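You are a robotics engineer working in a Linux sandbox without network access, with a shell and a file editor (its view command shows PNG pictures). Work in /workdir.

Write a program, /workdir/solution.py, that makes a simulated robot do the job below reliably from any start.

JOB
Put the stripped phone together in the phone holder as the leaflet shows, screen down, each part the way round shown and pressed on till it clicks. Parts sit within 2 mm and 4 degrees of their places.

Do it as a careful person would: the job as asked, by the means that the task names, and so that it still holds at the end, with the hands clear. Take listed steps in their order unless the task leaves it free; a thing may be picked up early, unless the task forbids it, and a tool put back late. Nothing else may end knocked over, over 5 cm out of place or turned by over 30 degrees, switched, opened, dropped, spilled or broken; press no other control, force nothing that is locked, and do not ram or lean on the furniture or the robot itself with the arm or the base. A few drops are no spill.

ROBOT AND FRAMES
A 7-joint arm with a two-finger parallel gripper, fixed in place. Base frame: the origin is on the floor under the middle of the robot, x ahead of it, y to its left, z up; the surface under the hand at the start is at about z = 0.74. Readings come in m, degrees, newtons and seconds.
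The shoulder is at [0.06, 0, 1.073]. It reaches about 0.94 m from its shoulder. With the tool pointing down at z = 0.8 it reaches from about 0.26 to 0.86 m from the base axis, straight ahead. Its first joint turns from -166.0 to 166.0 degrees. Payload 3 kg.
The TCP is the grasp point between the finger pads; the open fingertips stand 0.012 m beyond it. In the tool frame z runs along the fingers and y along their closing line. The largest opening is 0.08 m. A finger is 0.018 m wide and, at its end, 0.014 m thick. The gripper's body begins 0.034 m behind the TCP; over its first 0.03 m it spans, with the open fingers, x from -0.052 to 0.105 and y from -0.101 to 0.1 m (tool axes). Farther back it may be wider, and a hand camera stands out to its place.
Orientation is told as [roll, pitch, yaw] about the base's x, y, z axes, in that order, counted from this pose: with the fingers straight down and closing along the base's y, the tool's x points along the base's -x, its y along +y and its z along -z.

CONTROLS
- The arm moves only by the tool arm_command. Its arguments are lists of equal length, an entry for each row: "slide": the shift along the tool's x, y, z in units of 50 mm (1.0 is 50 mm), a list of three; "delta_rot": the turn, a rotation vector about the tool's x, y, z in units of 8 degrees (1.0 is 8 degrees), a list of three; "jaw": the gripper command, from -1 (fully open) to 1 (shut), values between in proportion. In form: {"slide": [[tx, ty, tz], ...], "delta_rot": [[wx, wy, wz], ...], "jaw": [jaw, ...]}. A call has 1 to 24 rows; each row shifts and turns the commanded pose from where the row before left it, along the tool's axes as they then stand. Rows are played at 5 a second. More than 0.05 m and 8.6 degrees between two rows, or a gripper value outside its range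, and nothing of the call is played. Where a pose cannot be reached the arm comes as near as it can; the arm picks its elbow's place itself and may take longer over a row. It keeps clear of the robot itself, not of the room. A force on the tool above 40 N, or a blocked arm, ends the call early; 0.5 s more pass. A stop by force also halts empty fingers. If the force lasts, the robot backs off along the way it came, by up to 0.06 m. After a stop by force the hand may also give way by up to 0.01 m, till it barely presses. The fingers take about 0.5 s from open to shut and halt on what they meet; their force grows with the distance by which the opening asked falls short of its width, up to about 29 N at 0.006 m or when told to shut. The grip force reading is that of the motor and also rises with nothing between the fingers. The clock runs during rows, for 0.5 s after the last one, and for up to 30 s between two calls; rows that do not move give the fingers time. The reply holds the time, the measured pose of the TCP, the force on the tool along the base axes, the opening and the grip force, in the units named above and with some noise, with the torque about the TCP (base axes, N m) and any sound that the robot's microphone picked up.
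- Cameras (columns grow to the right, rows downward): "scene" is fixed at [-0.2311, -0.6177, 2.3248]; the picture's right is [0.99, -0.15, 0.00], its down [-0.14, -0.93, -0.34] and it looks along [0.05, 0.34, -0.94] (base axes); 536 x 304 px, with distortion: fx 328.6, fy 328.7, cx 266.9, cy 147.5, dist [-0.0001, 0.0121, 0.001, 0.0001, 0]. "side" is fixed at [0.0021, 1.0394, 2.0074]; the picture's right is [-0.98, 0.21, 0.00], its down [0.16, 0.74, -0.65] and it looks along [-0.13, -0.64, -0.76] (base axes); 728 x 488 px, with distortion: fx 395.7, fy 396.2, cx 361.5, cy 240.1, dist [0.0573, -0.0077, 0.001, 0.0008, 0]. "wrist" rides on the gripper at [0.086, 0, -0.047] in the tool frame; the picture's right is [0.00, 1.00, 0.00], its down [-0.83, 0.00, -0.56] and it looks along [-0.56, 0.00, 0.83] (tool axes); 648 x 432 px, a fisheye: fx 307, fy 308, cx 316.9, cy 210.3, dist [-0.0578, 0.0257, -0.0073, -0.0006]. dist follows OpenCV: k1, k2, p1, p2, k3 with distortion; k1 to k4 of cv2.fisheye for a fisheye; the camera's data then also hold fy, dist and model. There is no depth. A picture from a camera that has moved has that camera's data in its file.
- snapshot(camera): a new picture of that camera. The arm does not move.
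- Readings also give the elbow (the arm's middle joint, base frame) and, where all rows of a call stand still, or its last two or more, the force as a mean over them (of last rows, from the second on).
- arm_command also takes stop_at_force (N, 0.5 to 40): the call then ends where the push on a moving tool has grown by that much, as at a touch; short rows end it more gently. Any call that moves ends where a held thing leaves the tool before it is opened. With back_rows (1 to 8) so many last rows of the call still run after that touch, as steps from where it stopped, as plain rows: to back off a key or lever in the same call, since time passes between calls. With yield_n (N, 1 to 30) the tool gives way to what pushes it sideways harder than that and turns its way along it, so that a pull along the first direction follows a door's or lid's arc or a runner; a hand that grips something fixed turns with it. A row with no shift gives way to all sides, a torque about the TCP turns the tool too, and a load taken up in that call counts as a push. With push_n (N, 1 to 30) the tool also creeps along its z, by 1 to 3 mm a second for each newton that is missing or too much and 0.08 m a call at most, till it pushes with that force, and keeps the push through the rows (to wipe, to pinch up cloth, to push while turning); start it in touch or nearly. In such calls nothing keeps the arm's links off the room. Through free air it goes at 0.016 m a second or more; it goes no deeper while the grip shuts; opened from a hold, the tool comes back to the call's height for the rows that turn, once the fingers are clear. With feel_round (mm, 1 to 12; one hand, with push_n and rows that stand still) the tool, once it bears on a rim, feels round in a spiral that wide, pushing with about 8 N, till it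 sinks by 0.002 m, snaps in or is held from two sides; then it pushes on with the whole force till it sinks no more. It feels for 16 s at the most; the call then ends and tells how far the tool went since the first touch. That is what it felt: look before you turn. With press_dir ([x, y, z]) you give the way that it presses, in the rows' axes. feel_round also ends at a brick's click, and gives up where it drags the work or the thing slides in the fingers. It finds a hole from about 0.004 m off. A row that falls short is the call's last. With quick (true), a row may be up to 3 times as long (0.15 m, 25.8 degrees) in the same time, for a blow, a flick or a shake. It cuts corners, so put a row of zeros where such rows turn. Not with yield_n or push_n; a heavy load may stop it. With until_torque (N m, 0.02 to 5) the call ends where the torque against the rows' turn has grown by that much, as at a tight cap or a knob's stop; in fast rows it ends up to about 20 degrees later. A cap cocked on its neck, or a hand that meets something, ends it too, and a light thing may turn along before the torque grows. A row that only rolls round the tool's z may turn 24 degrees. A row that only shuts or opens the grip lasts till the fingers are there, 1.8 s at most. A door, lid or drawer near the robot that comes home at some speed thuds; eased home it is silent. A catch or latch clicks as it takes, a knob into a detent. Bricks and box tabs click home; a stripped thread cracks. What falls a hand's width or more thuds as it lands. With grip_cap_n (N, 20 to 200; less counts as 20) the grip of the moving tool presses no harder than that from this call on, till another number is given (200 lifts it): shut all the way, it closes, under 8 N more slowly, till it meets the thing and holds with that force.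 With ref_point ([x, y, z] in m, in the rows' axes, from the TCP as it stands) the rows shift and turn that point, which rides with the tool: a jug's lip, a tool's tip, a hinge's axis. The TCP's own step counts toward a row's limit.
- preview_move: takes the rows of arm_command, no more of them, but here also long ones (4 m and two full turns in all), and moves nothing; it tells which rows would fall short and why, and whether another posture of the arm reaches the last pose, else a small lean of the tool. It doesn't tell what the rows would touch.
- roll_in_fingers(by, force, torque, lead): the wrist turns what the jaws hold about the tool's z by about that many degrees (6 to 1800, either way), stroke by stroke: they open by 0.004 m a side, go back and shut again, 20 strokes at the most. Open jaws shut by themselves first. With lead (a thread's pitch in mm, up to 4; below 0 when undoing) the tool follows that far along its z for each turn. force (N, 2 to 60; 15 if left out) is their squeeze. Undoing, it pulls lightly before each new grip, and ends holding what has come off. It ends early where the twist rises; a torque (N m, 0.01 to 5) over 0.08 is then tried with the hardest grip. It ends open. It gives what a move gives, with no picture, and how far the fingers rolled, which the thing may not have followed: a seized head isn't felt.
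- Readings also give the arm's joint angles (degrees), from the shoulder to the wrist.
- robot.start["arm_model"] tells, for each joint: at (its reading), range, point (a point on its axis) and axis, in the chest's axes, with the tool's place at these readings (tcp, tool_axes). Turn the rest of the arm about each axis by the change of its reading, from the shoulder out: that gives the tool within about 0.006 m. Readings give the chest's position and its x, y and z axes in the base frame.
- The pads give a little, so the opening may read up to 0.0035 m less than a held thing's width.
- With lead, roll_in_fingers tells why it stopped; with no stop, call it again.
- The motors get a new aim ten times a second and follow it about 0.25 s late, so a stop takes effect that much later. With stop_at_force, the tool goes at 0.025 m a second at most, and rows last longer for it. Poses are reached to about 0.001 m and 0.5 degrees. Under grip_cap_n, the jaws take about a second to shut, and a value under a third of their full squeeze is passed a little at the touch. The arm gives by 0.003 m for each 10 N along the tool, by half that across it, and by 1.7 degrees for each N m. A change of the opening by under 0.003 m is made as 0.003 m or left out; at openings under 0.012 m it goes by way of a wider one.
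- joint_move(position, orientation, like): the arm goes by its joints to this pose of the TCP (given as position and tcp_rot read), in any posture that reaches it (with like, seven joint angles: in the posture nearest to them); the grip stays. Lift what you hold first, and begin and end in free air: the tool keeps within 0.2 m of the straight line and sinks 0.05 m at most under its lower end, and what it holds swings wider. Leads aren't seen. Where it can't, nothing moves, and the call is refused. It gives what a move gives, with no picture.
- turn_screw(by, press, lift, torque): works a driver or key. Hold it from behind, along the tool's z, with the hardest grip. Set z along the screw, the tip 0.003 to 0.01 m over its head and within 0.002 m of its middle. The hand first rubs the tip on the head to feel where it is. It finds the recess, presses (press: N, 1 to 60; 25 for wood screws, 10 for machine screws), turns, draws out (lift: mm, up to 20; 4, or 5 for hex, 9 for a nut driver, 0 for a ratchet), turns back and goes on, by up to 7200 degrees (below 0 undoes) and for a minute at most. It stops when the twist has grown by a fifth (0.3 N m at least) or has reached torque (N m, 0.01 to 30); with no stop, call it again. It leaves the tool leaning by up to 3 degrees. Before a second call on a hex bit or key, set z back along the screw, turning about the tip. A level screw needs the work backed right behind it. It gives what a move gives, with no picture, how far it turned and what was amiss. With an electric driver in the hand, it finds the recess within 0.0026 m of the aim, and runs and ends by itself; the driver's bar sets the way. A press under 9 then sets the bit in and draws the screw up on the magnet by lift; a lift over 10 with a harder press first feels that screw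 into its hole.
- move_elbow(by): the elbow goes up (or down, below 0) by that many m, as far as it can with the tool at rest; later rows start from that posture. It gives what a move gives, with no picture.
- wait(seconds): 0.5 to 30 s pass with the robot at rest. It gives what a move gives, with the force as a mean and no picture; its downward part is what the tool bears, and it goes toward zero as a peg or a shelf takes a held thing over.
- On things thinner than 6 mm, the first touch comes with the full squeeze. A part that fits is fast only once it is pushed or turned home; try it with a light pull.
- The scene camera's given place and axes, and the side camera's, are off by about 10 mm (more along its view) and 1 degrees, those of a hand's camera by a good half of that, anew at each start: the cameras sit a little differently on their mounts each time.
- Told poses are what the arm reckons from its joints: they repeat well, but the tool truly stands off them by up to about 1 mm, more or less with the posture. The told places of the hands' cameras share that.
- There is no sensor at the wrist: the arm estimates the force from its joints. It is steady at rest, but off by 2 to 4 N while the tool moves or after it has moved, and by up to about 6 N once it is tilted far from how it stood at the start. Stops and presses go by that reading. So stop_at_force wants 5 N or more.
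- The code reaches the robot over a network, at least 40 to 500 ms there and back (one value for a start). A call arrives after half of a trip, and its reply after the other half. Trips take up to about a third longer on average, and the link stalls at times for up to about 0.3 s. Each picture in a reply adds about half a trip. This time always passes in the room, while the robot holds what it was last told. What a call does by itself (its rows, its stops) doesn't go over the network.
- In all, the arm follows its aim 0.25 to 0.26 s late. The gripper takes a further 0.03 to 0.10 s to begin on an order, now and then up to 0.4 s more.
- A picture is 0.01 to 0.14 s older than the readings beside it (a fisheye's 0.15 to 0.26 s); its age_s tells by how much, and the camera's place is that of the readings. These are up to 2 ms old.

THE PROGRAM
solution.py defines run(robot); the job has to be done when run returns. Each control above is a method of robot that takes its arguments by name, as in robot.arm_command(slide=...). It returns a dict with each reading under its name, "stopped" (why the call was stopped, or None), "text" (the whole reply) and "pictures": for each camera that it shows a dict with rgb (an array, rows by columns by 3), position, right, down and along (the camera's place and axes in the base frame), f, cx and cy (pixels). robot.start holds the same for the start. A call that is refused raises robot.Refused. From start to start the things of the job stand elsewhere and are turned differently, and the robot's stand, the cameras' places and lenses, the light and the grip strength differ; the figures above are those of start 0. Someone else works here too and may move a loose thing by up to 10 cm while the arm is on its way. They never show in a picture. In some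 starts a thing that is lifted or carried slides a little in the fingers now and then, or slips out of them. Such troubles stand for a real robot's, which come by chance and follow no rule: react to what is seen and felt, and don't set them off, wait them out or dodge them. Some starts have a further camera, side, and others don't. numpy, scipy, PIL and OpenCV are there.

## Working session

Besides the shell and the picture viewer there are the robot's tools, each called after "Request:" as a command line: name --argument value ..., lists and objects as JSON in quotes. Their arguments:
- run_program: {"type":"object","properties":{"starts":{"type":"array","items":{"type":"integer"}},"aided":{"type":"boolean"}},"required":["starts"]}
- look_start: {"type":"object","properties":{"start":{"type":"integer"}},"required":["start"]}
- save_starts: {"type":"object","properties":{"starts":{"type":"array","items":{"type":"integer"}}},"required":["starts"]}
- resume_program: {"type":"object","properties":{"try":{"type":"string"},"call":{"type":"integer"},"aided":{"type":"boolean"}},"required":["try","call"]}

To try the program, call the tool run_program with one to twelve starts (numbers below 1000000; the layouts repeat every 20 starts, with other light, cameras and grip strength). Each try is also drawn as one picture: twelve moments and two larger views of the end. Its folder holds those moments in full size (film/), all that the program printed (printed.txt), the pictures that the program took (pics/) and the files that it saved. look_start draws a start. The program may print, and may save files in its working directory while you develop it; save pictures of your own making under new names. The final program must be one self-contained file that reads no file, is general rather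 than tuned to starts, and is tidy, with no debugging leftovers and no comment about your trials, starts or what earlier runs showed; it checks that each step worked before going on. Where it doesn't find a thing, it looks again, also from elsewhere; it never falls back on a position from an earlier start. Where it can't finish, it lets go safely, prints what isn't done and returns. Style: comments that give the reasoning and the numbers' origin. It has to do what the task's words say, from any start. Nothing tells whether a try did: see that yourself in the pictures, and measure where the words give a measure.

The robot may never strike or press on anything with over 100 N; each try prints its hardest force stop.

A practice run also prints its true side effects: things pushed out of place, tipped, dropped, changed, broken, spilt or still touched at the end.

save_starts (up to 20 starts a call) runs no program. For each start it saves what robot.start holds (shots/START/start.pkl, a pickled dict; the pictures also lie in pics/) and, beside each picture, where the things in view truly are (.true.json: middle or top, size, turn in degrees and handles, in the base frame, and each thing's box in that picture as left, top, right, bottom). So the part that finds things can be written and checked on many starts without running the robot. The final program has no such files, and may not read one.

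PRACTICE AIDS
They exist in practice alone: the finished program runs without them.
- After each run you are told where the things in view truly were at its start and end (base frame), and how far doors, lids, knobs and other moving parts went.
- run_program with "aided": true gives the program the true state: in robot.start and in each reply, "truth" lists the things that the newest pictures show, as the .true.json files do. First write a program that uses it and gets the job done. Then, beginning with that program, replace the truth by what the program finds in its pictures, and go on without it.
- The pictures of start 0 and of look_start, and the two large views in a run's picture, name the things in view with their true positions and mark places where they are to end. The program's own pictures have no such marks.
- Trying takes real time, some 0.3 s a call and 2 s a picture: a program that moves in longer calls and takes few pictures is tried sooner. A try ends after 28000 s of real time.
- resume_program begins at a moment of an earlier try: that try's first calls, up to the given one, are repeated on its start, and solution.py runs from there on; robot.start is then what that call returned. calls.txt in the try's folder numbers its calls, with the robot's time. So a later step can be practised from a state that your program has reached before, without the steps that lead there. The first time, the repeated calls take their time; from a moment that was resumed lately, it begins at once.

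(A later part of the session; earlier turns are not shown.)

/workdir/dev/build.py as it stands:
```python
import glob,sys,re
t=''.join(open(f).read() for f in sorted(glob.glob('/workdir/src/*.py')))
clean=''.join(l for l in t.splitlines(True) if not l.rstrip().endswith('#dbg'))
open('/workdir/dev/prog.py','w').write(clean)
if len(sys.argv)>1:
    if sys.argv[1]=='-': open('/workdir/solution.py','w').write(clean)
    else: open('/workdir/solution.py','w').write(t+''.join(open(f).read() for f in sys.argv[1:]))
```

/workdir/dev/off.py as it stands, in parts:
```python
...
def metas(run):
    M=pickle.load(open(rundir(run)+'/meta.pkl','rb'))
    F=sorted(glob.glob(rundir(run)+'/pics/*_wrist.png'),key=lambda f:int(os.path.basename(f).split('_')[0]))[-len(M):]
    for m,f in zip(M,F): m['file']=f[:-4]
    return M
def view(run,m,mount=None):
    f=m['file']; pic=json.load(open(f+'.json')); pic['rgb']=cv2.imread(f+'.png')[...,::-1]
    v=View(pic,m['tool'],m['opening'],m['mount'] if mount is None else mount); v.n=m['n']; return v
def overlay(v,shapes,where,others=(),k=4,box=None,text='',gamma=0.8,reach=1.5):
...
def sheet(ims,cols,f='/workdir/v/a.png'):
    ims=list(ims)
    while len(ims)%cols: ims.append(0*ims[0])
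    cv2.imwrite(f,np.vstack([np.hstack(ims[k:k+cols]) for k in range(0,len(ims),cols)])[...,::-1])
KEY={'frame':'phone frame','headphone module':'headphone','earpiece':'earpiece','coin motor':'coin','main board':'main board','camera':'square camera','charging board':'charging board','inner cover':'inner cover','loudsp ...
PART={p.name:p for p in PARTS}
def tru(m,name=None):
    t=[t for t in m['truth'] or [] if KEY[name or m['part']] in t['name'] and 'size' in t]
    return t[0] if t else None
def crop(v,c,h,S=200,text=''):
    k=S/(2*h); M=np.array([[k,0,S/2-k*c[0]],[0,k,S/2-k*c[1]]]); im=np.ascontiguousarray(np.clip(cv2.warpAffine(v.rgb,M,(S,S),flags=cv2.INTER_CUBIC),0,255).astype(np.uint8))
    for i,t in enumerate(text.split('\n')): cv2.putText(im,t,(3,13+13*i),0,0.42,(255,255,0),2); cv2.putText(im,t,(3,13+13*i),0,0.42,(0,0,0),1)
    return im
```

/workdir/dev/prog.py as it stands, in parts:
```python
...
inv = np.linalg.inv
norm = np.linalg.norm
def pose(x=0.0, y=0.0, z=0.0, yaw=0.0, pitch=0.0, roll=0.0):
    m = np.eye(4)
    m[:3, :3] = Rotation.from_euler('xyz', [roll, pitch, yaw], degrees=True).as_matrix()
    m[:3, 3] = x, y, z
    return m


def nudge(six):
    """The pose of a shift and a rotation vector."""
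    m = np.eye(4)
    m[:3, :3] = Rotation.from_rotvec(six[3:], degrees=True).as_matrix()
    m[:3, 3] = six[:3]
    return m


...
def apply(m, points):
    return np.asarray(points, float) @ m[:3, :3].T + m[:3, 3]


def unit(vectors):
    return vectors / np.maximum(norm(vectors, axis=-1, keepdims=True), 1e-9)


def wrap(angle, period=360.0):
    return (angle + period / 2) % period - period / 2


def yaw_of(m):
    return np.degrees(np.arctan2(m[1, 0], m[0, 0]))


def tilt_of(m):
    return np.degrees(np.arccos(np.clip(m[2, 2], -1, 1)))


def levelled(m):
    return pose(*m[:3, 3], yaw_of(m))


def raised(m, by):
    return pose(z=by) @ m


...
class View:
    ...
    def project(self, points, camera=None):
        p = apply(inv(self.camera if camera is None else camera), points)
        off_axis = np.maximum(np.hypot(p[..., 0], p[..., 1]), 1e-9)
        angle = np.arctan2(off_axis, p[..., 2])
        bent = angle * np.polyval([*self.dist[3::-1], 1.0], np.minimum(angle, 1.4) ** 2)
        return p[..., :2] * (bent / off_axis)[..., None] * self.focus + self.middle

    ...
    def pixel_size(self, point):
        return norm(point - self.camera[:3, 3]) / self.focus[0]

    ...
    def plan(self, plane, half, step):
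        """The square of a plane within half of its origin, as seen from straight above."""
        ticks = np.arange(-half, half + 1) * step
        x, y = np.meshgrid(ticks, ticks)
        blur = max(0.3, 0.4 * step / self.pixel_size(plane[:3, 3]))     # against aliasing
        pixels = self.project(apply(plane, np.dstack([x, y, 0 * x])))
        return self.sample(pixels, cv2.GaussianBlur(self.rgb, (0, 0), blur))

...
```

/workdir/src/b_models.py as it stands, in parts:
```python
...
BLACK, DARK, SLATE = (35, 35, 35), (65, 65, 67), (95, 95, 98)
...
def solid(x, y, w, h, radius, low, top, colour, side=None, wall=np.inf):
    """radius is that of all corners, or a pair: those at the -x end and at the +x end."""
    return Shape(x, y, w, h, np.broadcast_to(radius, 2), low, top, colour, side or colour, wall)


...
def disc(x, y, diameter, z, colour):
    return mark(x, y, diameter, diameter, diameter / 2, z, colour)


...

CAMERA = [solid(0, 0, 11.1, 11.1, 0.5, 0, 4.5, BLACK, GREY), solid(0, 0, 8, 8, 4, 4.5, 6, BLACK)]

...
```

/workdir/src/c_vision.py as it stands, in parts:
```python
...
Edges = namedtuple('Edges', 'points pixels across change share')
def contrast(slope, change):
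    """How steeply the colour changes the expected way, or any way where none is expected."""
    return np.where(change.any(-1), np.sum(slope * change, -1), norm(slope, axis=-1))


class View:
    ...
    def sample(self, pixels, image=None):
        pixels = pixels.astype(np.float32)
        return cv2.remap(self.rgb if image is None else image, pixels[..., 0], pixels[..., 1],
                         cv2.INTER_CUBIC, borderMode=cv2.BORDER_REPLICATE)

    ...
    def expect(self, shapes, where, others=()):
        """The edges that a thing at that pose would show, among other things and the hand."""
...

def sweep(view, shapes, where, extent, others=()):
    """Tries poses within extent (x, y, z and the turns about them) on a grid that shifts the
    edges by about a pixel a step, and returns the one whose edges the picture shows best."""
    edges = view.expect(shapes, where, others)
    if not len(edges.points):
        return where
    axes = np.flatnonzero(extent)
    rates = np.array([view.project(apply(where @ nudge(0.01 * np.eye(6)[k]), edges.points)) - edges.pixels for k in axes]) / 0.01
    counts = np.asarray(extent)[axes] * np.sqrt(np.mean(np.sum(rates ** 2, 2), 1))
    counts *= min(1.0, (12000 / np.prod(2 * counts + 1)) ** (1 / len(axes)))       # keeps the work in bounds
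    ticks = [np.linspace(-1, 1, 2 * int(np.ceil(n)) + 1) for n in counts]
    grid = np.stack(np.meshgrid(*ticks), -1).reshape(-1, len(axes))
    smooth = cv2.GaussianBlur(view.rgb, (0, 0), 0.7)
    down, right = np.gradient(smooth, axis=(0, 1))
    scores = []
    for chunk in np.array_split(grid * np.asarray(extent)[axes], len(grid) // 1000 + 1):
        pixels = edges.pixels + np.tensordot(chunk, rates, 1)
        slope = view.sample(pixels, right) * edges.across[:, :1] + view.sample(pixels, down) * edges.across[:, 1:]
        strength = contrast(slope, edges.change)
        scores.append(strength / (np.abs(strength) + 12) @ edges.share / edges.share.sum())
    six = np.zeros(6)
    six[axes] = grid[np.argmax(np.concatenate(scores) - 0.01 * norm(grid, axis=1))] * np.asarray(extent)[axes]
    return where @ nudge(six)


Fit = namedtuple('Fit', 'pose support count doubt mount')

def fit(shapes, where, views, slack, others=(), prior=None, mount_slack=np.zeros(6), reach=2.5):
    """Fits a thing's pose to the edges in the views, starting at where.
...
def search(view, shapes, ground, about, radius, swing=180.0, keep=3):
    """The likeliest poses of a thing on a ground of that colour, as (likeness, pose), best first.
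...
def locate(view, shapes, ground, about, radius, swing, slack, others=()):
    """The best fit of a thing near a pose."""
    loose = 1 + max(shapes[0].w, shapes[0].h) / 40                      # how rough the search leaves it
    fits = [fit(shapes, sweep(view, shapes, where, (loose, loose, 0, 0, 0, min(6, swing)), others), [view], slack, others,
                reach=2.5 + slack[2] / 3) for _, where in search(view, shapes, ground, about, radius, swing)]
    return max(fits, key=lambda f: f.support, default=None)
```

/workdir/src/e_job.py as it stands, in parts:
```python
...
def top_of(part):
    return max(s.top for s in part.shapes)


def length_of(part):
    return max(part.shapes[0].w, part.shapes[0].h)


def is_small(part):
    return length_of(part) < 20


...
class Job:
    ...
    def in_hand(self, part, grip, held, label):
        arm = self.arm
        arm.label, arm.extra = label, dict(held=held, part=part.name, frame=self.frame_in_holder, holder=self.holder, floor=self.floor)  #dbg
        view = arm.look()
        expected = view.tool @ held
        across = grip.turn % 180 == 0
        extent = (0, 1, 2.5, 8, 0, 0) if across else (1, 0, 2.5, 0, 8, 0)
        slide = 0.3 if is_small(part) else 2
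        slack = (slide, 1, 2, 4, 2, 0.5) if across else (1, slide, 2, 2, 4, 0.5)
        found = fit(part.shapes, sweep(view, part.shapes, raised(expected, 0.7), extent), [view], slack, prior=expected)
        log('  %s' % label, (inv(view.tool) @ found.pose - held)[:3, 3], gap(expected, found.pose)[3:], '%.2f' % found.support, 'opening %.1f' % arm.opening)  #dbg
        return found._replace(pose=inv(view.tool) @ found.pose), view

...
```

View /workdir/v/a.png

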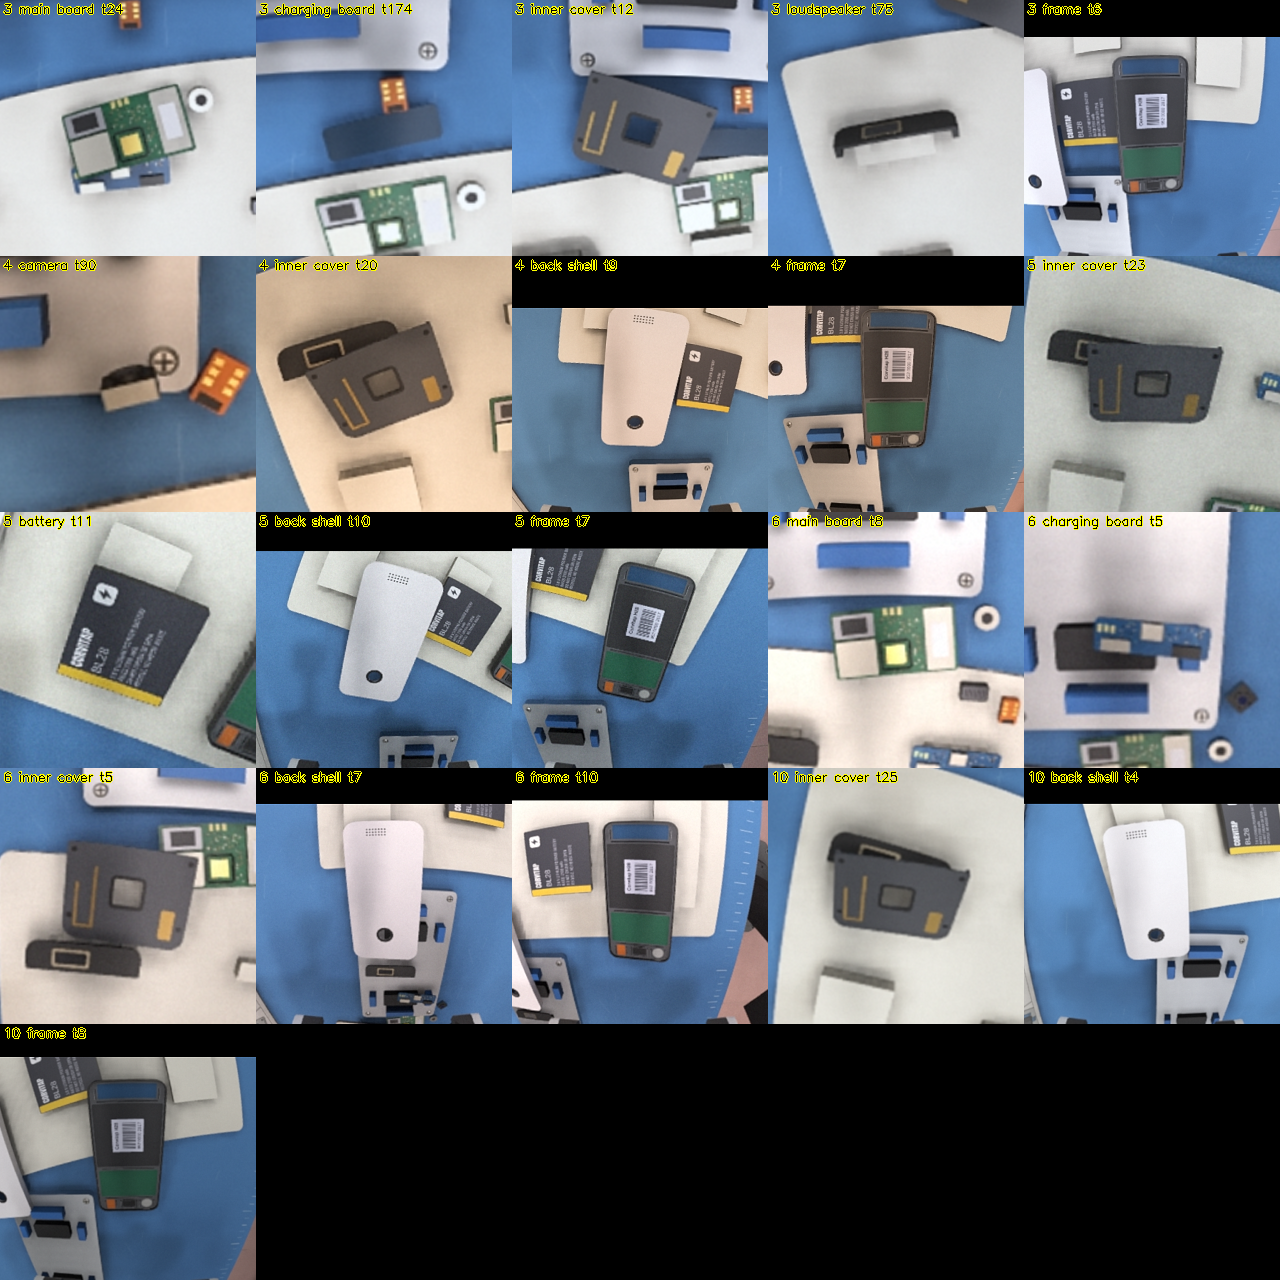

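```bash
cd /workdir/dev; python - <<'E'
from off import *
ims=[]
# empty pedestals: plan views at pedestal height, from the drop run
for s,parts in ((10,['frame']),(5,['inner cover'])):
    M=metas('027_start%d'%s); T0={}
    for m in M:
        for n in KEY:
            t=tru(m,n)
            if t and n not in T0: T0[n]=t
    for m in M:
        if m['label']=='drop-far' and m['part'] in parts:
            v=view('',m); t=T0['battery' if m['part']=='frame' else 'main board']
            c=pose(1e3*t['centre'][0],1e3*t['centre'][1],750.8,t['yaw'])
            if m['part']!='frame': c=c@pose(44.4,10)
            im=np.ascontiguousarray(np.clip((v.plan(c,320,0.45)-120)*2,0,255).astype(np.uint8)[::-1])
            for k in range(-140,141,10):
                p=int(320+k/0.45); L=14 if k%50==0 else 6
                cv2.line(im,(p,320-L),(p,320+L),(255,0,0)); cv2.line(im,(320-L,p),(320+L,p),(255,0,0))
            ims.append(im)
sheet(ims,2)
E
```

```text
(no output)
```

View /workdir/v/a.png

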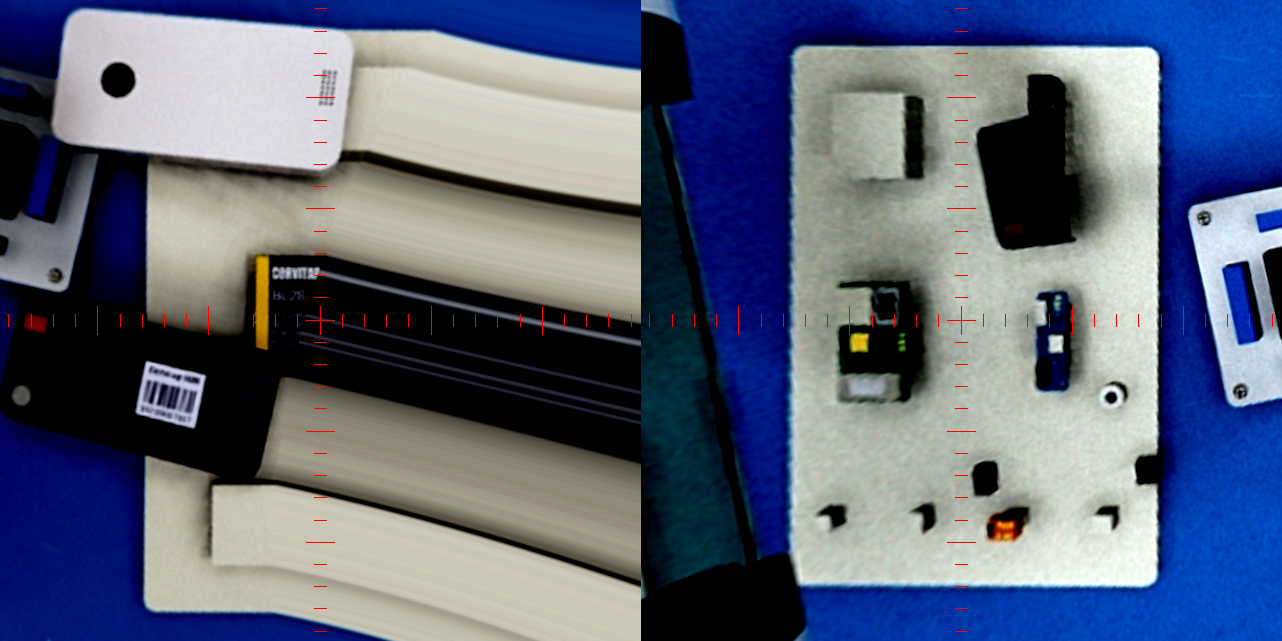

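```bash
cd /workdir/dev; python - <<'E'
from off import *
ims=[]
for s in (3,4,10):
    M=metas('019_start%d'%s)
    for m in M:
        if m['part']=='camera' and m['label'] in('inspect','gripped','hover','check'):
            v=view('',m); t=tru(m)
            c=1e3*np.array(t['centre']) if t else None
            if m['extra']: c=(v.tool@m['extra']['held'])[:3,3]+(0,0,3)
            if c is None: continue
            im=crop(v,v.project(c),14/v.pixel_size(c),256,m['label']); ims.append((255*(im/255)**0.7).astype(np.uint8))
sheet(ims,5)
E
```

```text
(no output)
```

View /workdir/v/a.png

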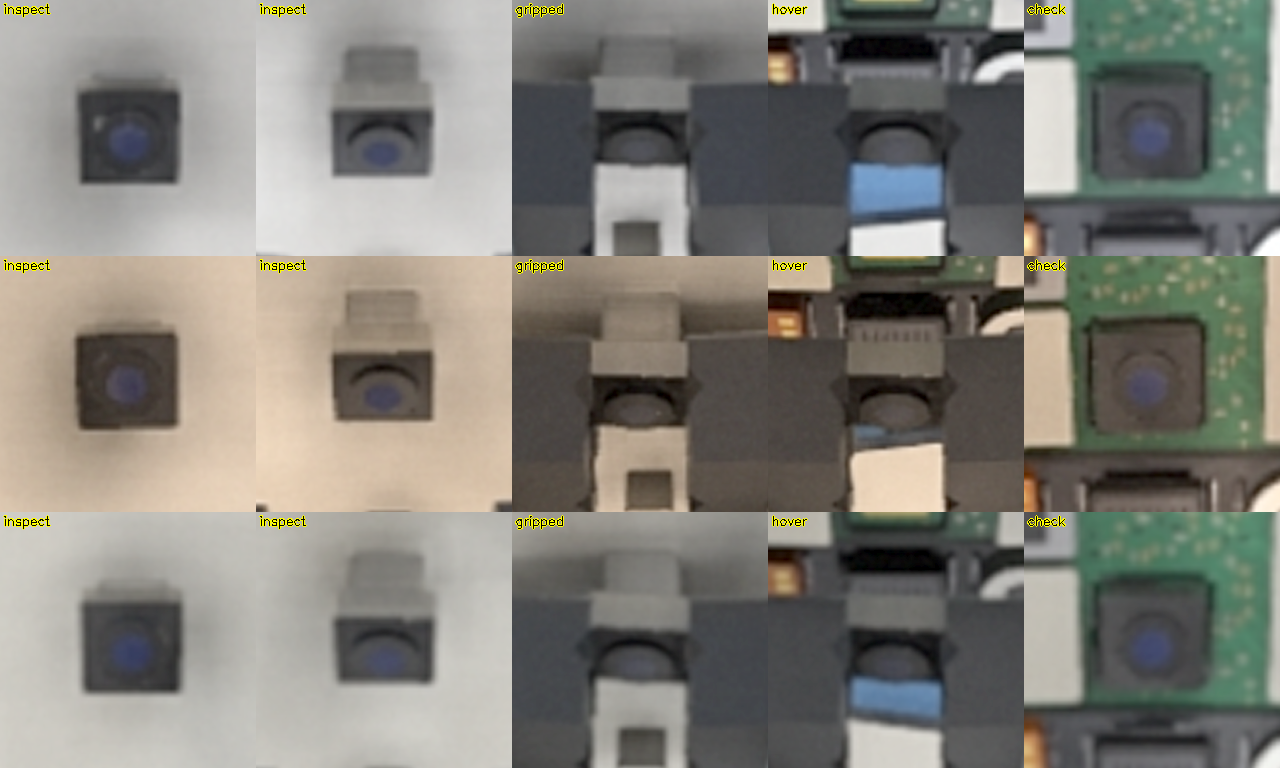

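```bash
cd /workdir; cp -r src dev/src_v1; python - <<'E'
s=open('src/c_vision.py').read()
a=s.index('def sweep('); b=s.index("Fit = namedtuple")
s=s[:a]+'''def sweep(views, shapes, where, moves, others=()):
    """Returns the pose near where whose edges the views show best.

    moves are the farthest shifts and turns to try, a row of six each. They are combined on a grid
    that shifts the edges by about a pixel a step.
    """
    moves = np.array([m for m in moves if np.any(m)], float)
    seen = [(v, e) for v in views for e in [v.expect(shapes, where, others)] if len(e.points)]
    if not seen:
        return where
    rates = [np.array([v.project(apply(where @ nudge(0.01 * m), e.points)) - e.pixels for m in moves]) / 0.01 for v, e in seen]
    counts = np.sqrt(np.mean(np.sum(np.hstack(rates) ** 2, 2), 1))
    counts *= min(1.0, (12000 / np.prod(2 * counts + 1)) ** (1 / len(moves)))      # keeps the work in bounds
    ticks = [np.linspace(-1, 1, 2 * int(np.ceil(n)) + 1) for n in counts]
    grid = np.stack(np.meshgrid(*ticks), -1).reshape(-1, len(moves))
    score = -0.01 * norm(grid, axis=1)                                  # a tie goes to the nearer pose
    for (view, edges), rate in zip(seen, rates):
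        down, right = np.gradient(cv2.GaussianBlur(view.rgb, (0, 0), 0.7), axis=(0, 1))
        for k in range(0, len(grid), 1000):
            pixels = edges.pixels + np.tensordot(grid[k:k + 1000], rate, 1)
            slope = view.sample(pixels, right) * edges.across[:, :1] + view.sample(pixels, down) * edges.across[:, 1:]
            strength = contrast(slope, edges.change)
            score[k:k + 1000] += strength / (np.abs(strength) + 12) @ edges.share / edges.share.sum()
    return where @ nudge(grid[score.argmax()] @ moves)


'''+s[b:]
s=s.replace("sweep(view, shapes, where, (loose, loose, 0, 0, 0, min(6, swing)), others)","sweep([view], shapes, where, np.diag((loose, loose, 0, 0, 0, min(6, swing))), others)")
open('src/c_vision.py','w').write(s)
s=open('src/b_models.py').read()
s=s.replace("solid(0, 0, 8, 8, 4, 4.5, 6, BLACK)]","solid(0, 0, 8, 8, 4, 4.5, 6, BLACK),\n          disc(0, 0, 4.1, 6, (40, 45, 85))]")
open('src/b_models.py','w').write(s)
s=open('src/e_job.py').read()
s=s.replace("sweep(view, part.shapes, raised(expected, 0.7), extent)","sweep([view], part.shapes, raised(expected, 0.7), np.diag(extent))")
open('src/e_job.py','w').write(s)
E
python dev/build.py; cd dev; cat > rec.py <<'E'
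from off import *
def leanings(part):
    body = part.shapes[0]
    if is_small(part): return [(0,0)]+[(a*np.cos(t),a*np.sin(t)) for a in (15,30) for t in np.radians(np.arange(0,360,45))]
    limits = [min(30, np.degrees(np.arcsin(min(1, 26 / side)))) for side in (body.w, body.h)]
    return [(limits[0] * a, limits[1] * b) for a in np.linspace(-1, 1, 7) for b in np.linspace(-1, 1, 7) if np.hypot(a, b) < 1.1]

def ground_of(view, about, part):
    return np.median(view.plan(about, 20, (length_of(part)+20) / 40).reshape(-1, 3)[np.hypot(*np.meshgrid(*[np.arange(-20,21)]*2)).ravel()>18], axis=0)

def refine(views, part, where, lean, others=()):
    loose = 1 + length_of(part) / 40
    ray = unit(apply(inv(where), views[0].camera[:3, 3]))
    moves = [*np.diag((loose, loose, 0, 0, 0, 6 if part.period else 0)), np.r_[14 * ray, 0, 0, 0]]
    where = sweep(views, part.shapes, where, moves, others)
    return fit(part.shapes, where, views, (3, 3, 3, lean, lean, 6 if part.period else 0), others, reach=4)

def recognise(views, part, hint, others=(), verbose=False):
    steep=views[0]; ground=ground_of(steep,hint,part)
    hits=[w for _,w in search(steep, part.shapes, ground, levelled(hint), 16, part.period/2, keep=2)]
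    fits=[refine(views,part,w,0.3,others) for w in hits]
    best=max(fits,key=lambda f:f.support,default=None)
    lev=best.support if best else 0
    if best and best.support<0.8:
        tilted=[h for w in hits for p,r in leanings(part) for h in search(steep,part.shapes,ground,w@pose(pitch=p,roll=r),6,min(10,part.period/2),keep=1)]
        tilted.sort(key=lambda h:-h[0])
        fs=[refine(views,part,w,5,others) for _,w in tilted[:4]]
        if verbose: print('     ',[('%.2f %.2f t%.0f'%(h[0],f.support,tilt_of(f.pose))) for h,f in zip(tilted,fs)])
        f=max(fs,key=lambda f:f.support,default=None)
        if f and f.support>best.support+0.05: best=f
    return best,lev
if __name__=='__main__':
    rng=np.random.default_rng(0)
    for s in sys.argv[1:]:
        M=[m for m in metas('027_start'+s) if m['label']=='drop-near']
        for name in dict.fromkeys(m['part'] for m in M):
            ms=[m for m in M if m['part']==name]
            if len(ms)<2: continue
            t=tru(ms[0]); part=PART[name]; c=1e3*np.array(t['centre']); vs=[view('',m) for m in ms]
            eye=vs[0].camera[:3,3]; p=eye+(c-eye)*(751+top_of(part)/2-eye[2])/(c[2]-eye[2])+np.r_[rng.normal(0,2,2),0]
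            t0=time.time(); f,lev=recognise(vs,part,pose(p[0],p[1],751,-45),verbose=t['tilt']>3)
            if f is None: print(s,name,'none',t['tilt']); continue
            d=apply(f.pose,(0,0,top_of(part)/2))-c
            print('%2s %-17s sup %.2f (level %.2f) d %s yaw %+.0f tilt %.0f/%d  %.1fs'%(s,name,f.support,lev,np.round(d,1),wrap(yaw_of(f.pose)-t['yaw'],part.period or 1e-9),tilt_of(f.pose),t['tilt'],time.time()-t0),flush=True)
E
(python rec.py 3 4 5 > /tmp/a.txt 2>&1 & python rec.py 6 10 > /tmp/b.txt 2>&1; wait); cat /tmp/a.txt /tmp/b.txt
```

```text
 3 headphone module  sup 0.91 (level 0.91) d [-0.8  0.6  0.2] yaw -0 tilt 0/0  2.4s
 3 earpiece          sup 0.74 (level 0.74) d [-0.1  1.   0.3] yaw -1 tilt 0/0  4.4s
 3 coin motor        sup 0.94 (level 0.94) d [-0.2  0.9  1.3] yaw +0 tilt 0/0  0.1s
      ['0.84 0.87 t23', '0.83 0.87 t23', '0.83 0.88 t23', '0.83 0.87 t23']
 3 main board        sup 0.88 (level 0.55) d [-0.8  1.3 -0.5] yaw +0 tilt 23/24  21.6s
 3 camera            sup 0.77 (level 0.77) d [-0.4  1.4 -0.6] yaw +1 tilt 0/0  3.7s
      ['0.52 0.19 t28', '0.52 0.17 t27', '0.52 0.17 t28', '0.52 0.19 t26']
 3 charging board    sup 0.16 (level 0.16) d [-7.2 15.4  4.9] yaw -29 tilt 0/174  10.0s
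      ['0.52 0.39 t16', '0.52 0.31 t16', '0.52 0.34 t29', '0.51 0.39 t1']
 3 inner cover       sup 0.46 (level 0.46) d [-1.5  2.3 -1.2] yaw +1 tilt 0/12  11.9s
      ['0.81 0.39 t18', '0.80 0.35 t35', '0.79 0.41 t19', '0.77 0.43 t16']
 3 loudspeaker       sup 0.39 (level 0.39) d [ 1.7  0.4 -7.3] yaw -2 tilt 0/75  8.4s
 3 battery           sup 0.96 (level 0.96) d [ 0.2  1.3 -0.8] yaw -1 tilt 1/0  3.3s
 3 back shell        sup 0.84 (level 0.84) d [-0.   1.5  0.1] yaw +0 tilt 1/1  4.2s
      ['0.73 0.71 t7', '0.73 0.42 t9', '0.73 0.39 t14', '0.73 0.71 t7']
 3 frame             sup 0.71 (level 0.63) d [-0.8  1.2 -0.7] yaw -0 tilt 7/6  23.8s
 4 headphone module  sup 0.78 (level 0.78) d [0.6 0.  0. ] yaw +0 tilt 0/0  8.5s
 4 earpiece          sup 0.83 (level 0.83) d [ 0.6  0.2 -0.9] yaw +0 tilt 0/0  1.5s
 4 coin motor        sup 0.94 (level 0.94) d [ 0.4 -0.2  0.6] yaw -0 tilt 0/0  0.2s
 4 main board        sup 0.91 (level 0.91) d [ 0.6  0.5 -0.3] yaw +0 tilt 0/0  4.6s
      ['0.52 0.15 t39', '0.51 0.18 t36', '0.51 0.17 t29', '0.49 0.10 t16']
 4 camera            sup 0.16 (level 0.16) d [ 2.  12.4  2.8] yaw -5 tilt 0/90  4.9s
 4 charging board    sup 0.81 (level 0.81) d [ 0.5 -0.  -0.7] yaw -0 tilt 0/0  3.3s
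      ['0.68 0.40 t10', '0.68 0.30 t18', '0.67 0.30 t21', '0.67 0.45 t10']
 4 inner cover       sup 0.45 (level 0.34) d [ 1.3 -0.6 -3.3] yaw +1 tilt 10/20  15.5s
 4 battery           sup 0.93 (level 0.93) d [ 0.5 -0.6 -0.9] yaw -0 tilt 1/0  2.9s
      ['0.78 0.93 t9', '0.77 0.93 t9', '0.76 0.93 t9', '0.76 0.93 t9']
 4 back shell        sup 0.93 (level 0.64) d [ 0.8 -0.1 -0.1] yaw -0 tilt 9/9  22.4s
      ['0.67 0.76 t7', '0.66 0.76 t7', '0.66 0.40 t23', '0.66 0.34 t12']
 4 frame             sup 0.76 (level 0.59) d [ 0.  -0.4 -0.3] yaw +0 tilt 7/7  28.9s
 5 headphone module  sup 0.97 (level 0.97) d [-0.6  0.4 -0.6] yaw +0 tilt 0/0  1.3s
 5 earpiece          sup 0.94 (level 0.73) d [-0.4  0.7 -0.7] yaw -1 tilt 13/0  3.4s
 5 coin motor        sup 0.91 (level 0.91) d [-0.3  0.1 -0.2] yaw +0 tilt 0/0  0.1s
 5 main board        sup 0.87 (level 0.87) d [ 0.4 -0.1 -0.5] yaw -1 tilt 0/0  3.2s
 5 camera            sup 0.71 (level 0.63) d [ 0.4 -0.  -0.8] yaw -0 tilt 11/0  4.0s
 5 charging board    sup 0.88 (level 0.88) d [ 0.2  0.3 -0.6] yaw +0 tilt 0/0  1.8s
      ['0.71 0.89 t23', '0.71 0.89 t23', '0.66 0.73 t18', '0.66 0.53 t23']
 5 inner cover       sup 0.89 (level 0.46) d [-0.2  0.5 -1.5] yaw -0 tilt 23/23  8.9s
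 5 loudspeaker       sup 0.54 (level 0.54) d [-0.4  0.1 -0.9] yaw -0 tilt 0/0  4.6s
      ['0.88 0.96 t10', '0.87 0.96 t10', '0.86 0.96 t10', '0.85 0.96 t10']
 5 battery           sup 0.96 (level 0.64) d [-0.2 -0.2 -0.1] yaw -1 tilt 10/11  10.9s
      ['0.77 0.96 t9', '0.76 0.96 t9', '0.75 0.96 t9', '0.75 0.96 t9']
 5 back shell        sup 0.96 (level 0.63) d [-0.4  0.2 -1.4] yaw -0 tilt 9/10  13.3s
      ['0.62 0.41 t16', '0.62 0.38 t20', '0.62 0.79 t6', '0.61 0.88 t6']
 5 frame             sup 0.88 (level 0.55) d [ 0.3  0.2 -0.5] yaw -0 tilt 6/7  16.6s
 6 headphone module  sup 0.87 (level 0.87) d [ 0.5 -0.2  0.8] yaw -0 tilt 0/0  2.0s
 6 earpiece          sup 0.93 (level 0.73) d [-0.5  0.3 -0.7] yaw -1 tilt 14/0  4.2s
 6 coin motor        sup 0.96 (level 0.96) d [0.5 0.4 0.5] yaw -0 tilt 0/0  0.1s
      ['0.61 0.67 t18', '0.60 0.70 t16', '0.58 0.66 t14', '0.57 0.85 t11']
 6 main board        sup 0.85 (level 0.71) d [ 0.   0.8 -0.5] yaw +1 tilt 11/8  20.8s
 6 camera            sup 0.70 (level 0.70) d [-0.2  0.5 -1. ] yaw -0 tilt 0/0  4.6s
 6 charging board    sup 0.84 (level 0.84) d [ 0.3  0.2 -1. ] yaw -1 tilt 0/5  2.5s
 6 inner cover       sup 0.81 (level 0.81) d [0.5 0.2 0.2] yaw -0 tilt 1/5  2.2s
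 6 loudspeaker       sup 0.95 (level 0.95) d [-0.1  0.4  0.2] yaw -0 tilt 0/0  1.9s
 6 battery           sup 0.92 (level 0.92) d [-0.1 -0.1 -1.7] yaw +0 tilt 0/0  4.0s
      ['0.66 0.89 t7', '0.65 0.89 t7', '0.65 0.89 t7', '0.65 0.89 t7']
 6 back shell        sup 0.89 (level 0.71) d [ 0.2 -0.2 -0.6] yaw -0 tilt 7/7  17.4s
      ['0.67 0.51 t19', '0.67 0.84 t10', '0.67 0.84 t10', '0.67 0.45 t5']
 6 frame             sup 0.84 (level 0.50) d [ 0.6 -0.1 -0.5] yaw +0 tilt 10/10  29.5s
10 headphone module  sup 0.92 (level 0.92) d [-0.6  0.  -0.7] yaw -0 tilt 0/0  3.4s
10 earpiece          sup 0.93 (level 0.74) d [-1.1  1.1 -0.8] yaw -1 tilt 10/0  4.2s
10 coin motor        sup 0.86 (level 0.86) d [-0.7  0.2  0.6] yaw -0 tilt 0/0  0.2s
10 main board        sup 0.73 (level 0.73) d [-0.8  0.2 -0.9] yaw -0 tilt 0/0  20.1s
10 camera            sup 0.72 (level 0.72) d [-0.4  0.8 -0.5] yaw +0 tilt 0/0  4.5s
10 charging board    sup 0.85 (level 0.85) d [-0.9  0.1 -0.1] yaw -0 tilt 0/0  1.9s
      ['0.74 0.59 t19', '0.74 0.64 t20', '0.73 0.41 t11', '0.71 0.41 t11']
10 inner cover       sup 0.64 (level 0.33) d [ 0.6 -0.9  0.3] yaw -0 tilt 20/25  13.6s
10 battery           sup 0.88 (level 0.88) d [ 0.   1.1 -1.2] yaw -1 tilt 0/0  4.3s
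      ['0.73 0.81 t4', '0.73 0.81 t4', '0.72 0.80 t4', '0.72 0.81 t4']
10 back shell        sup 0.81 (level 0.73) d [0.2 0.9 0.2] yaw -0 tilt 4/4  16.4s
      ['0.64 0.55 t11', '0.64 0.46 t15', '0.64 0.33 t19', '0.63 0.31 t19']
10 frame             sup 0.55 (level 0.47) d [-0.4  0.8  0.3] yaw -0 tilt 11/8  28.8s
```

```bash
cd /workdir; python - <<'E'
s=open('src/c_vision.py').read()
a=s.index('def sweep('); b=s.index("Fit = namedtuple")
s=s[:a]+'''def sweep(views, shapes, where, moves, others=()):
    """Returns the pose near where whose edges the views show best.

    moves are the farthest shifts and turns to try, a row of six each. Blends of them are drawn at
    random; then, round by round, the best twentieth is kept and new ones are strewn closer to it.
    """
    moves = np.array([m for m in moves if np.any(m)], float)
    seen = []
    for view in views:
        edges = view.expect(shapes, where, others)
        edges = Edges(*(column[::len(column) // 100 + 1] for column in edges))     # a hundred points will do
        if len(edges.points):
            seen.append((view, edges, np.gradient(cv2.GaussianBlur(view.rgb, (0, 0), 0.8), axis=(0, 1))))
    if not seen:
        return where

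    def merit(blends):
        six = blends @ moves
        turns, total = Rotation.from_rotvec(six[:, 3:], degrees=True).as_matrix(), -0.01 * norm(blends, axis=1)
        for view, edges, (down, right) in seen:
            pixels = view.project(edges.points @ turns.transpose(0, 2, 1) + six[:, None, :3], inv(where) @ view.camera)
            slope = view.sample(pixels, right) * edges.across[:, :1] + view.sample(pixels, down) * edges.across[:, 1:]
            strength = contrast(slope, edges.change)
            total += strength / (np.abs(strength) + 12) @ edges.share / edges.share.sum()
        return total

    rng = np.random.default_rng(0)
    blends = rng.uniform(-1, 1, (200 * max(1, len(moves) - 2) ** 2, len(moves)))
    for spread in (0.25, 0.18, 0.12, 0.08, 0.05, 0.03):
        best = blends[np.argsort(-merit(blends))[:len(blends) // 20]]
        blends = np.repeat(best, 19, 0)
        blends = np.vstack([best, np.clip(blends + rng.normal(0, spread, blends.shape), -1, 1)])
    return where @ nudge(blends[0] @ moves)


'''+s[b:]
open('src/c_vision.py','w').write(s)
E
python dev/build.py; cd dev; python - <<'E'
s=open('rec.py').read()
a=s.index('def refine'); b=s.index("if __name__")
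s=s[:a]+'''def refine(views, part, where, leaning, others=()):
    body=part.shapes[0]
    loose, turn = 1.5 + length_of(part) / 40, 6 if part.period else 0
    ray = unit(apply(inv(where), views[0].camera[:3, 3]))
    pitch, roll = (leaning * min(30, np.degrees(26 / side)) for side in (body.w, body.h))
    moves = [*np.diag((loose, loose, 0, roll, pitch, turn)), np.r_[14 * ray, 0, 0, 0]]
    where = sweep(views, part.shapes, where, moves, others)
    lean = 4 if leaning else 0.3
    return fit(part.shapes, where, views, (3, 3, 3, lean, lean, turn), others, reach=3)

def recognise(views, part, hint, others=(), verbose=False):
    steep=views[0]; ground=ground_of(steep,hint,part)
    hits=[w for _,w in search(steep, part.shapes, ground, levelled(hint), 16, part.period/2, keep=2)]
    fits=[refine(views,part,w,0,others) for w in hits]
    best=max(fits,key=lambda f:f.support,default=None)
    lev=best.support if best else 0
    fs=[refine(views,part,w,1,others) for w in hits]
    if verbose: print('     ',[('%.2f t%.0f'%(f.support,tilt_of(f.pose))) for f in fs])
    f=max(fs,key=lambda f:f.support,default=None)
    if f and f.support>best.support+0.05: best=f
    return best,lev
'''+s[b:]
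open('rec.py','w').write(s)
E
(python rec.py 3 4 5 > /tmp/a.txt 2>&1 & python rec.py 6 10 > /tmp/b.txt 2>&1; wait); cat /tmp/a.txt /tmp/b.txt | grep -v "tilt [01]/0 "
```

```text
      ['0.87 t23', '0.18 t31']
 3 main board        sup 0.87 (level 0.55) d [-0.7  1.3 -0.5] yaw +0 tilt 23/24  3.4s
      ['0.16 t14', '0.16 t8']
 3 charging board    sup 0.19 (level 0.19) d [-8.5 14.4  2. ] yaw -27 tilt 0/174  2.5s
      ['0.76 t13', '0.21 t32']
 3 inner cover       sup 0.76 (level 0.45) d [-1.   0.8  0.2] yaw -0 tilt 13/12  3.0s
      ['0.38 t5', '0.34 t37']
 3 loudspeaker       sup 0.40 (level 0.40) d [ 1.6  0.6 -7.9] yaw -1 tilt 0/75  2.3s
 3 back shell        sup 0.84 (level 0.84) d [-0.   1.5  0.1] yaw +0 tilt 1/1  3.2s
      ['0.71 t7', '0.11 t8']
 3 frame             sup 0.71 (level 0.63) d [-0.8  1.2 -0.7] yaw -0 tilt 7/6  3.0s
      ['0.21 t16', '0.07 t12']
 4 camera            sup 0.21 (level 0.15) d [ 1.4 13.6 -3.8] yaw -4 tilt 16/90  1.8s
      ['0.76 t22', '0.32 t3']
 4 inner cover       sup 0.76 (level 0.36) d [ 0.  -0.1 -1.7] yaw -0 tilt 22/20  3.0s
      ['0.93 t9', '0.49 t9']
 4 back shell        sup 0.93 (level 0.64) d [ 0.8 -0.1 -0.1] yaw -0 tilt 9/9  3.2s
      ['0.77 t7', '0.06 t27']
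 4 frame             sup 0.77 (level 0.59) d [ 0.  -0.4 -0.3] yaw +0 tilt 7/7  2.8s
 5 earpiece          sup 0.88 (level 0.73) d [-0.4  0.4 -0.1] yaw +3 tilt 16/0  1.6s
 5 camera            sup 0.68 (level 0.62) d [ 0.4  0.  -0.9] yaw -0 tilt 15/0  1.8s
      ['0.89 t23', '0.53 t23']
 5 inner cover       sup 0.89 (level 0.46) d [-0.2  0.5 -1.5] yaw -0 tilt 23/23  2.6s
      ['0.96 t10', '0.33 t20']
 5 battery           sup 0.96 (level 0.63) d [-0.2 -0.2 -0.1] yaw -1 tilt 10/11  2.3s
      ['0.96 t9', '0.53 t9']
 5 back shell        sup 0.96 (level 0.63) d [-0.4  0.2 -1.4] yaw -0 tilt 9/10  2.9s
      ['0.89 t7', '0.09 t19']
 5 frame             sup 0.89 (level 0.55) d [ 0.3  0.2 -0.4] yaw -0 tilt 7/7  2.9s
 6 earpiece          sup 0.90 (level 0.73) d [-0.5  0.  -0. ] yaw +3 tilt 16/0  1.7s
      ['0.85 t11', '0.28 t33']
 6 main board        sup 0.85 (level 0.71) d [ 0.   0.8 -0.5] yaw +1 tilt 11/8  3.2s
      ['0.87 t3', '0.12 t36']
 6 charging board    sup 0.84 (level 0.84) d [ 0.3  0.2 -1. ] yaw -1 tilt 0/5  2.8s
      ['0.91 t4', '0.19 t33']
 6 inner cover       sup 0.91 (level 0.82) d [ 0.5  0.2 -0. ] yaw -0 tilt 4/5  2.9s
      ['0.89 t7', '0.48 t7']
 6 back shell        sup 0.89 (level 0.71) d [ 0.2 -0.2 -0.6] yaw -0 tilt 7/7  3.2s
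      ['0.85 t10', '0.08 t13']
 6 frame             sup 0.85 (level 0.46) d [ 0.6 -0.1 -0.5] yaw +0 tilt 10/10  2.9s
10 earpiece          sup 0.88 (level 0.74) d [-1.1  0.9 -0.4] yaw +3 tilt 12/0  1.6s
      ['0.80 t21', '0.52 t19']
10 inner cover       sup 0.80 (level 0.33) d [ 0.3 -0.5  0.4] yaw -0 tilt 21/25  2.7s
      ['0.80 t4', '0.42 t4']
10 back shell        sup 0.80 (level 0.68) d [0.2 0.8 0.2] yaw -0 tilt 4/4  3.2s
      ['0.86 t8', '0.06 t8']
10 frame             sup 0.86 (level 0.44) d [-0.3  0.8 -0.1] yaw -1 tilt 8/8  2.9s
```

```bash
cd /workdir/dev; cat > t10.py <<'E'
from rec import *
ims=[]; name='earpiece'; part=PART[name]
for s in ('5','6','10'):
    M=metas('027_start'+s); ms=[m for m in M if m['part']==name and m['label']=='drop-near']
    t=tru(ms[0]); c=1e3*np.array(t['centre']); vs=[view('',m) for m in ms]
    f=refine(vs,part,pose(c[0],c[1],c[2]-2,t['yaw']),0)
    for v in vs[:1]: ims+=[crop(v,v.project(c),10/v.pixel_size(c),256), overlay(v,part.shapes,f.pose,k=256,box=(*v.project(c),10/v.pixel_size(c)),text='%.2f'%f.support)]
    for m in M:
        if m['part']==name and m['label'] in('inspect','gripped'):
            v=view('',m); c=1e3*np.array(tru(m)['centre']); ims.append(crop(v,v.project(c),10/v.pixel_size(c),256,m['label']))
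sheet([(255*(im/255)**0.6).astype(np.uint8) for im in ims],5)
E
python t10.py
```

```text
(no output)
```

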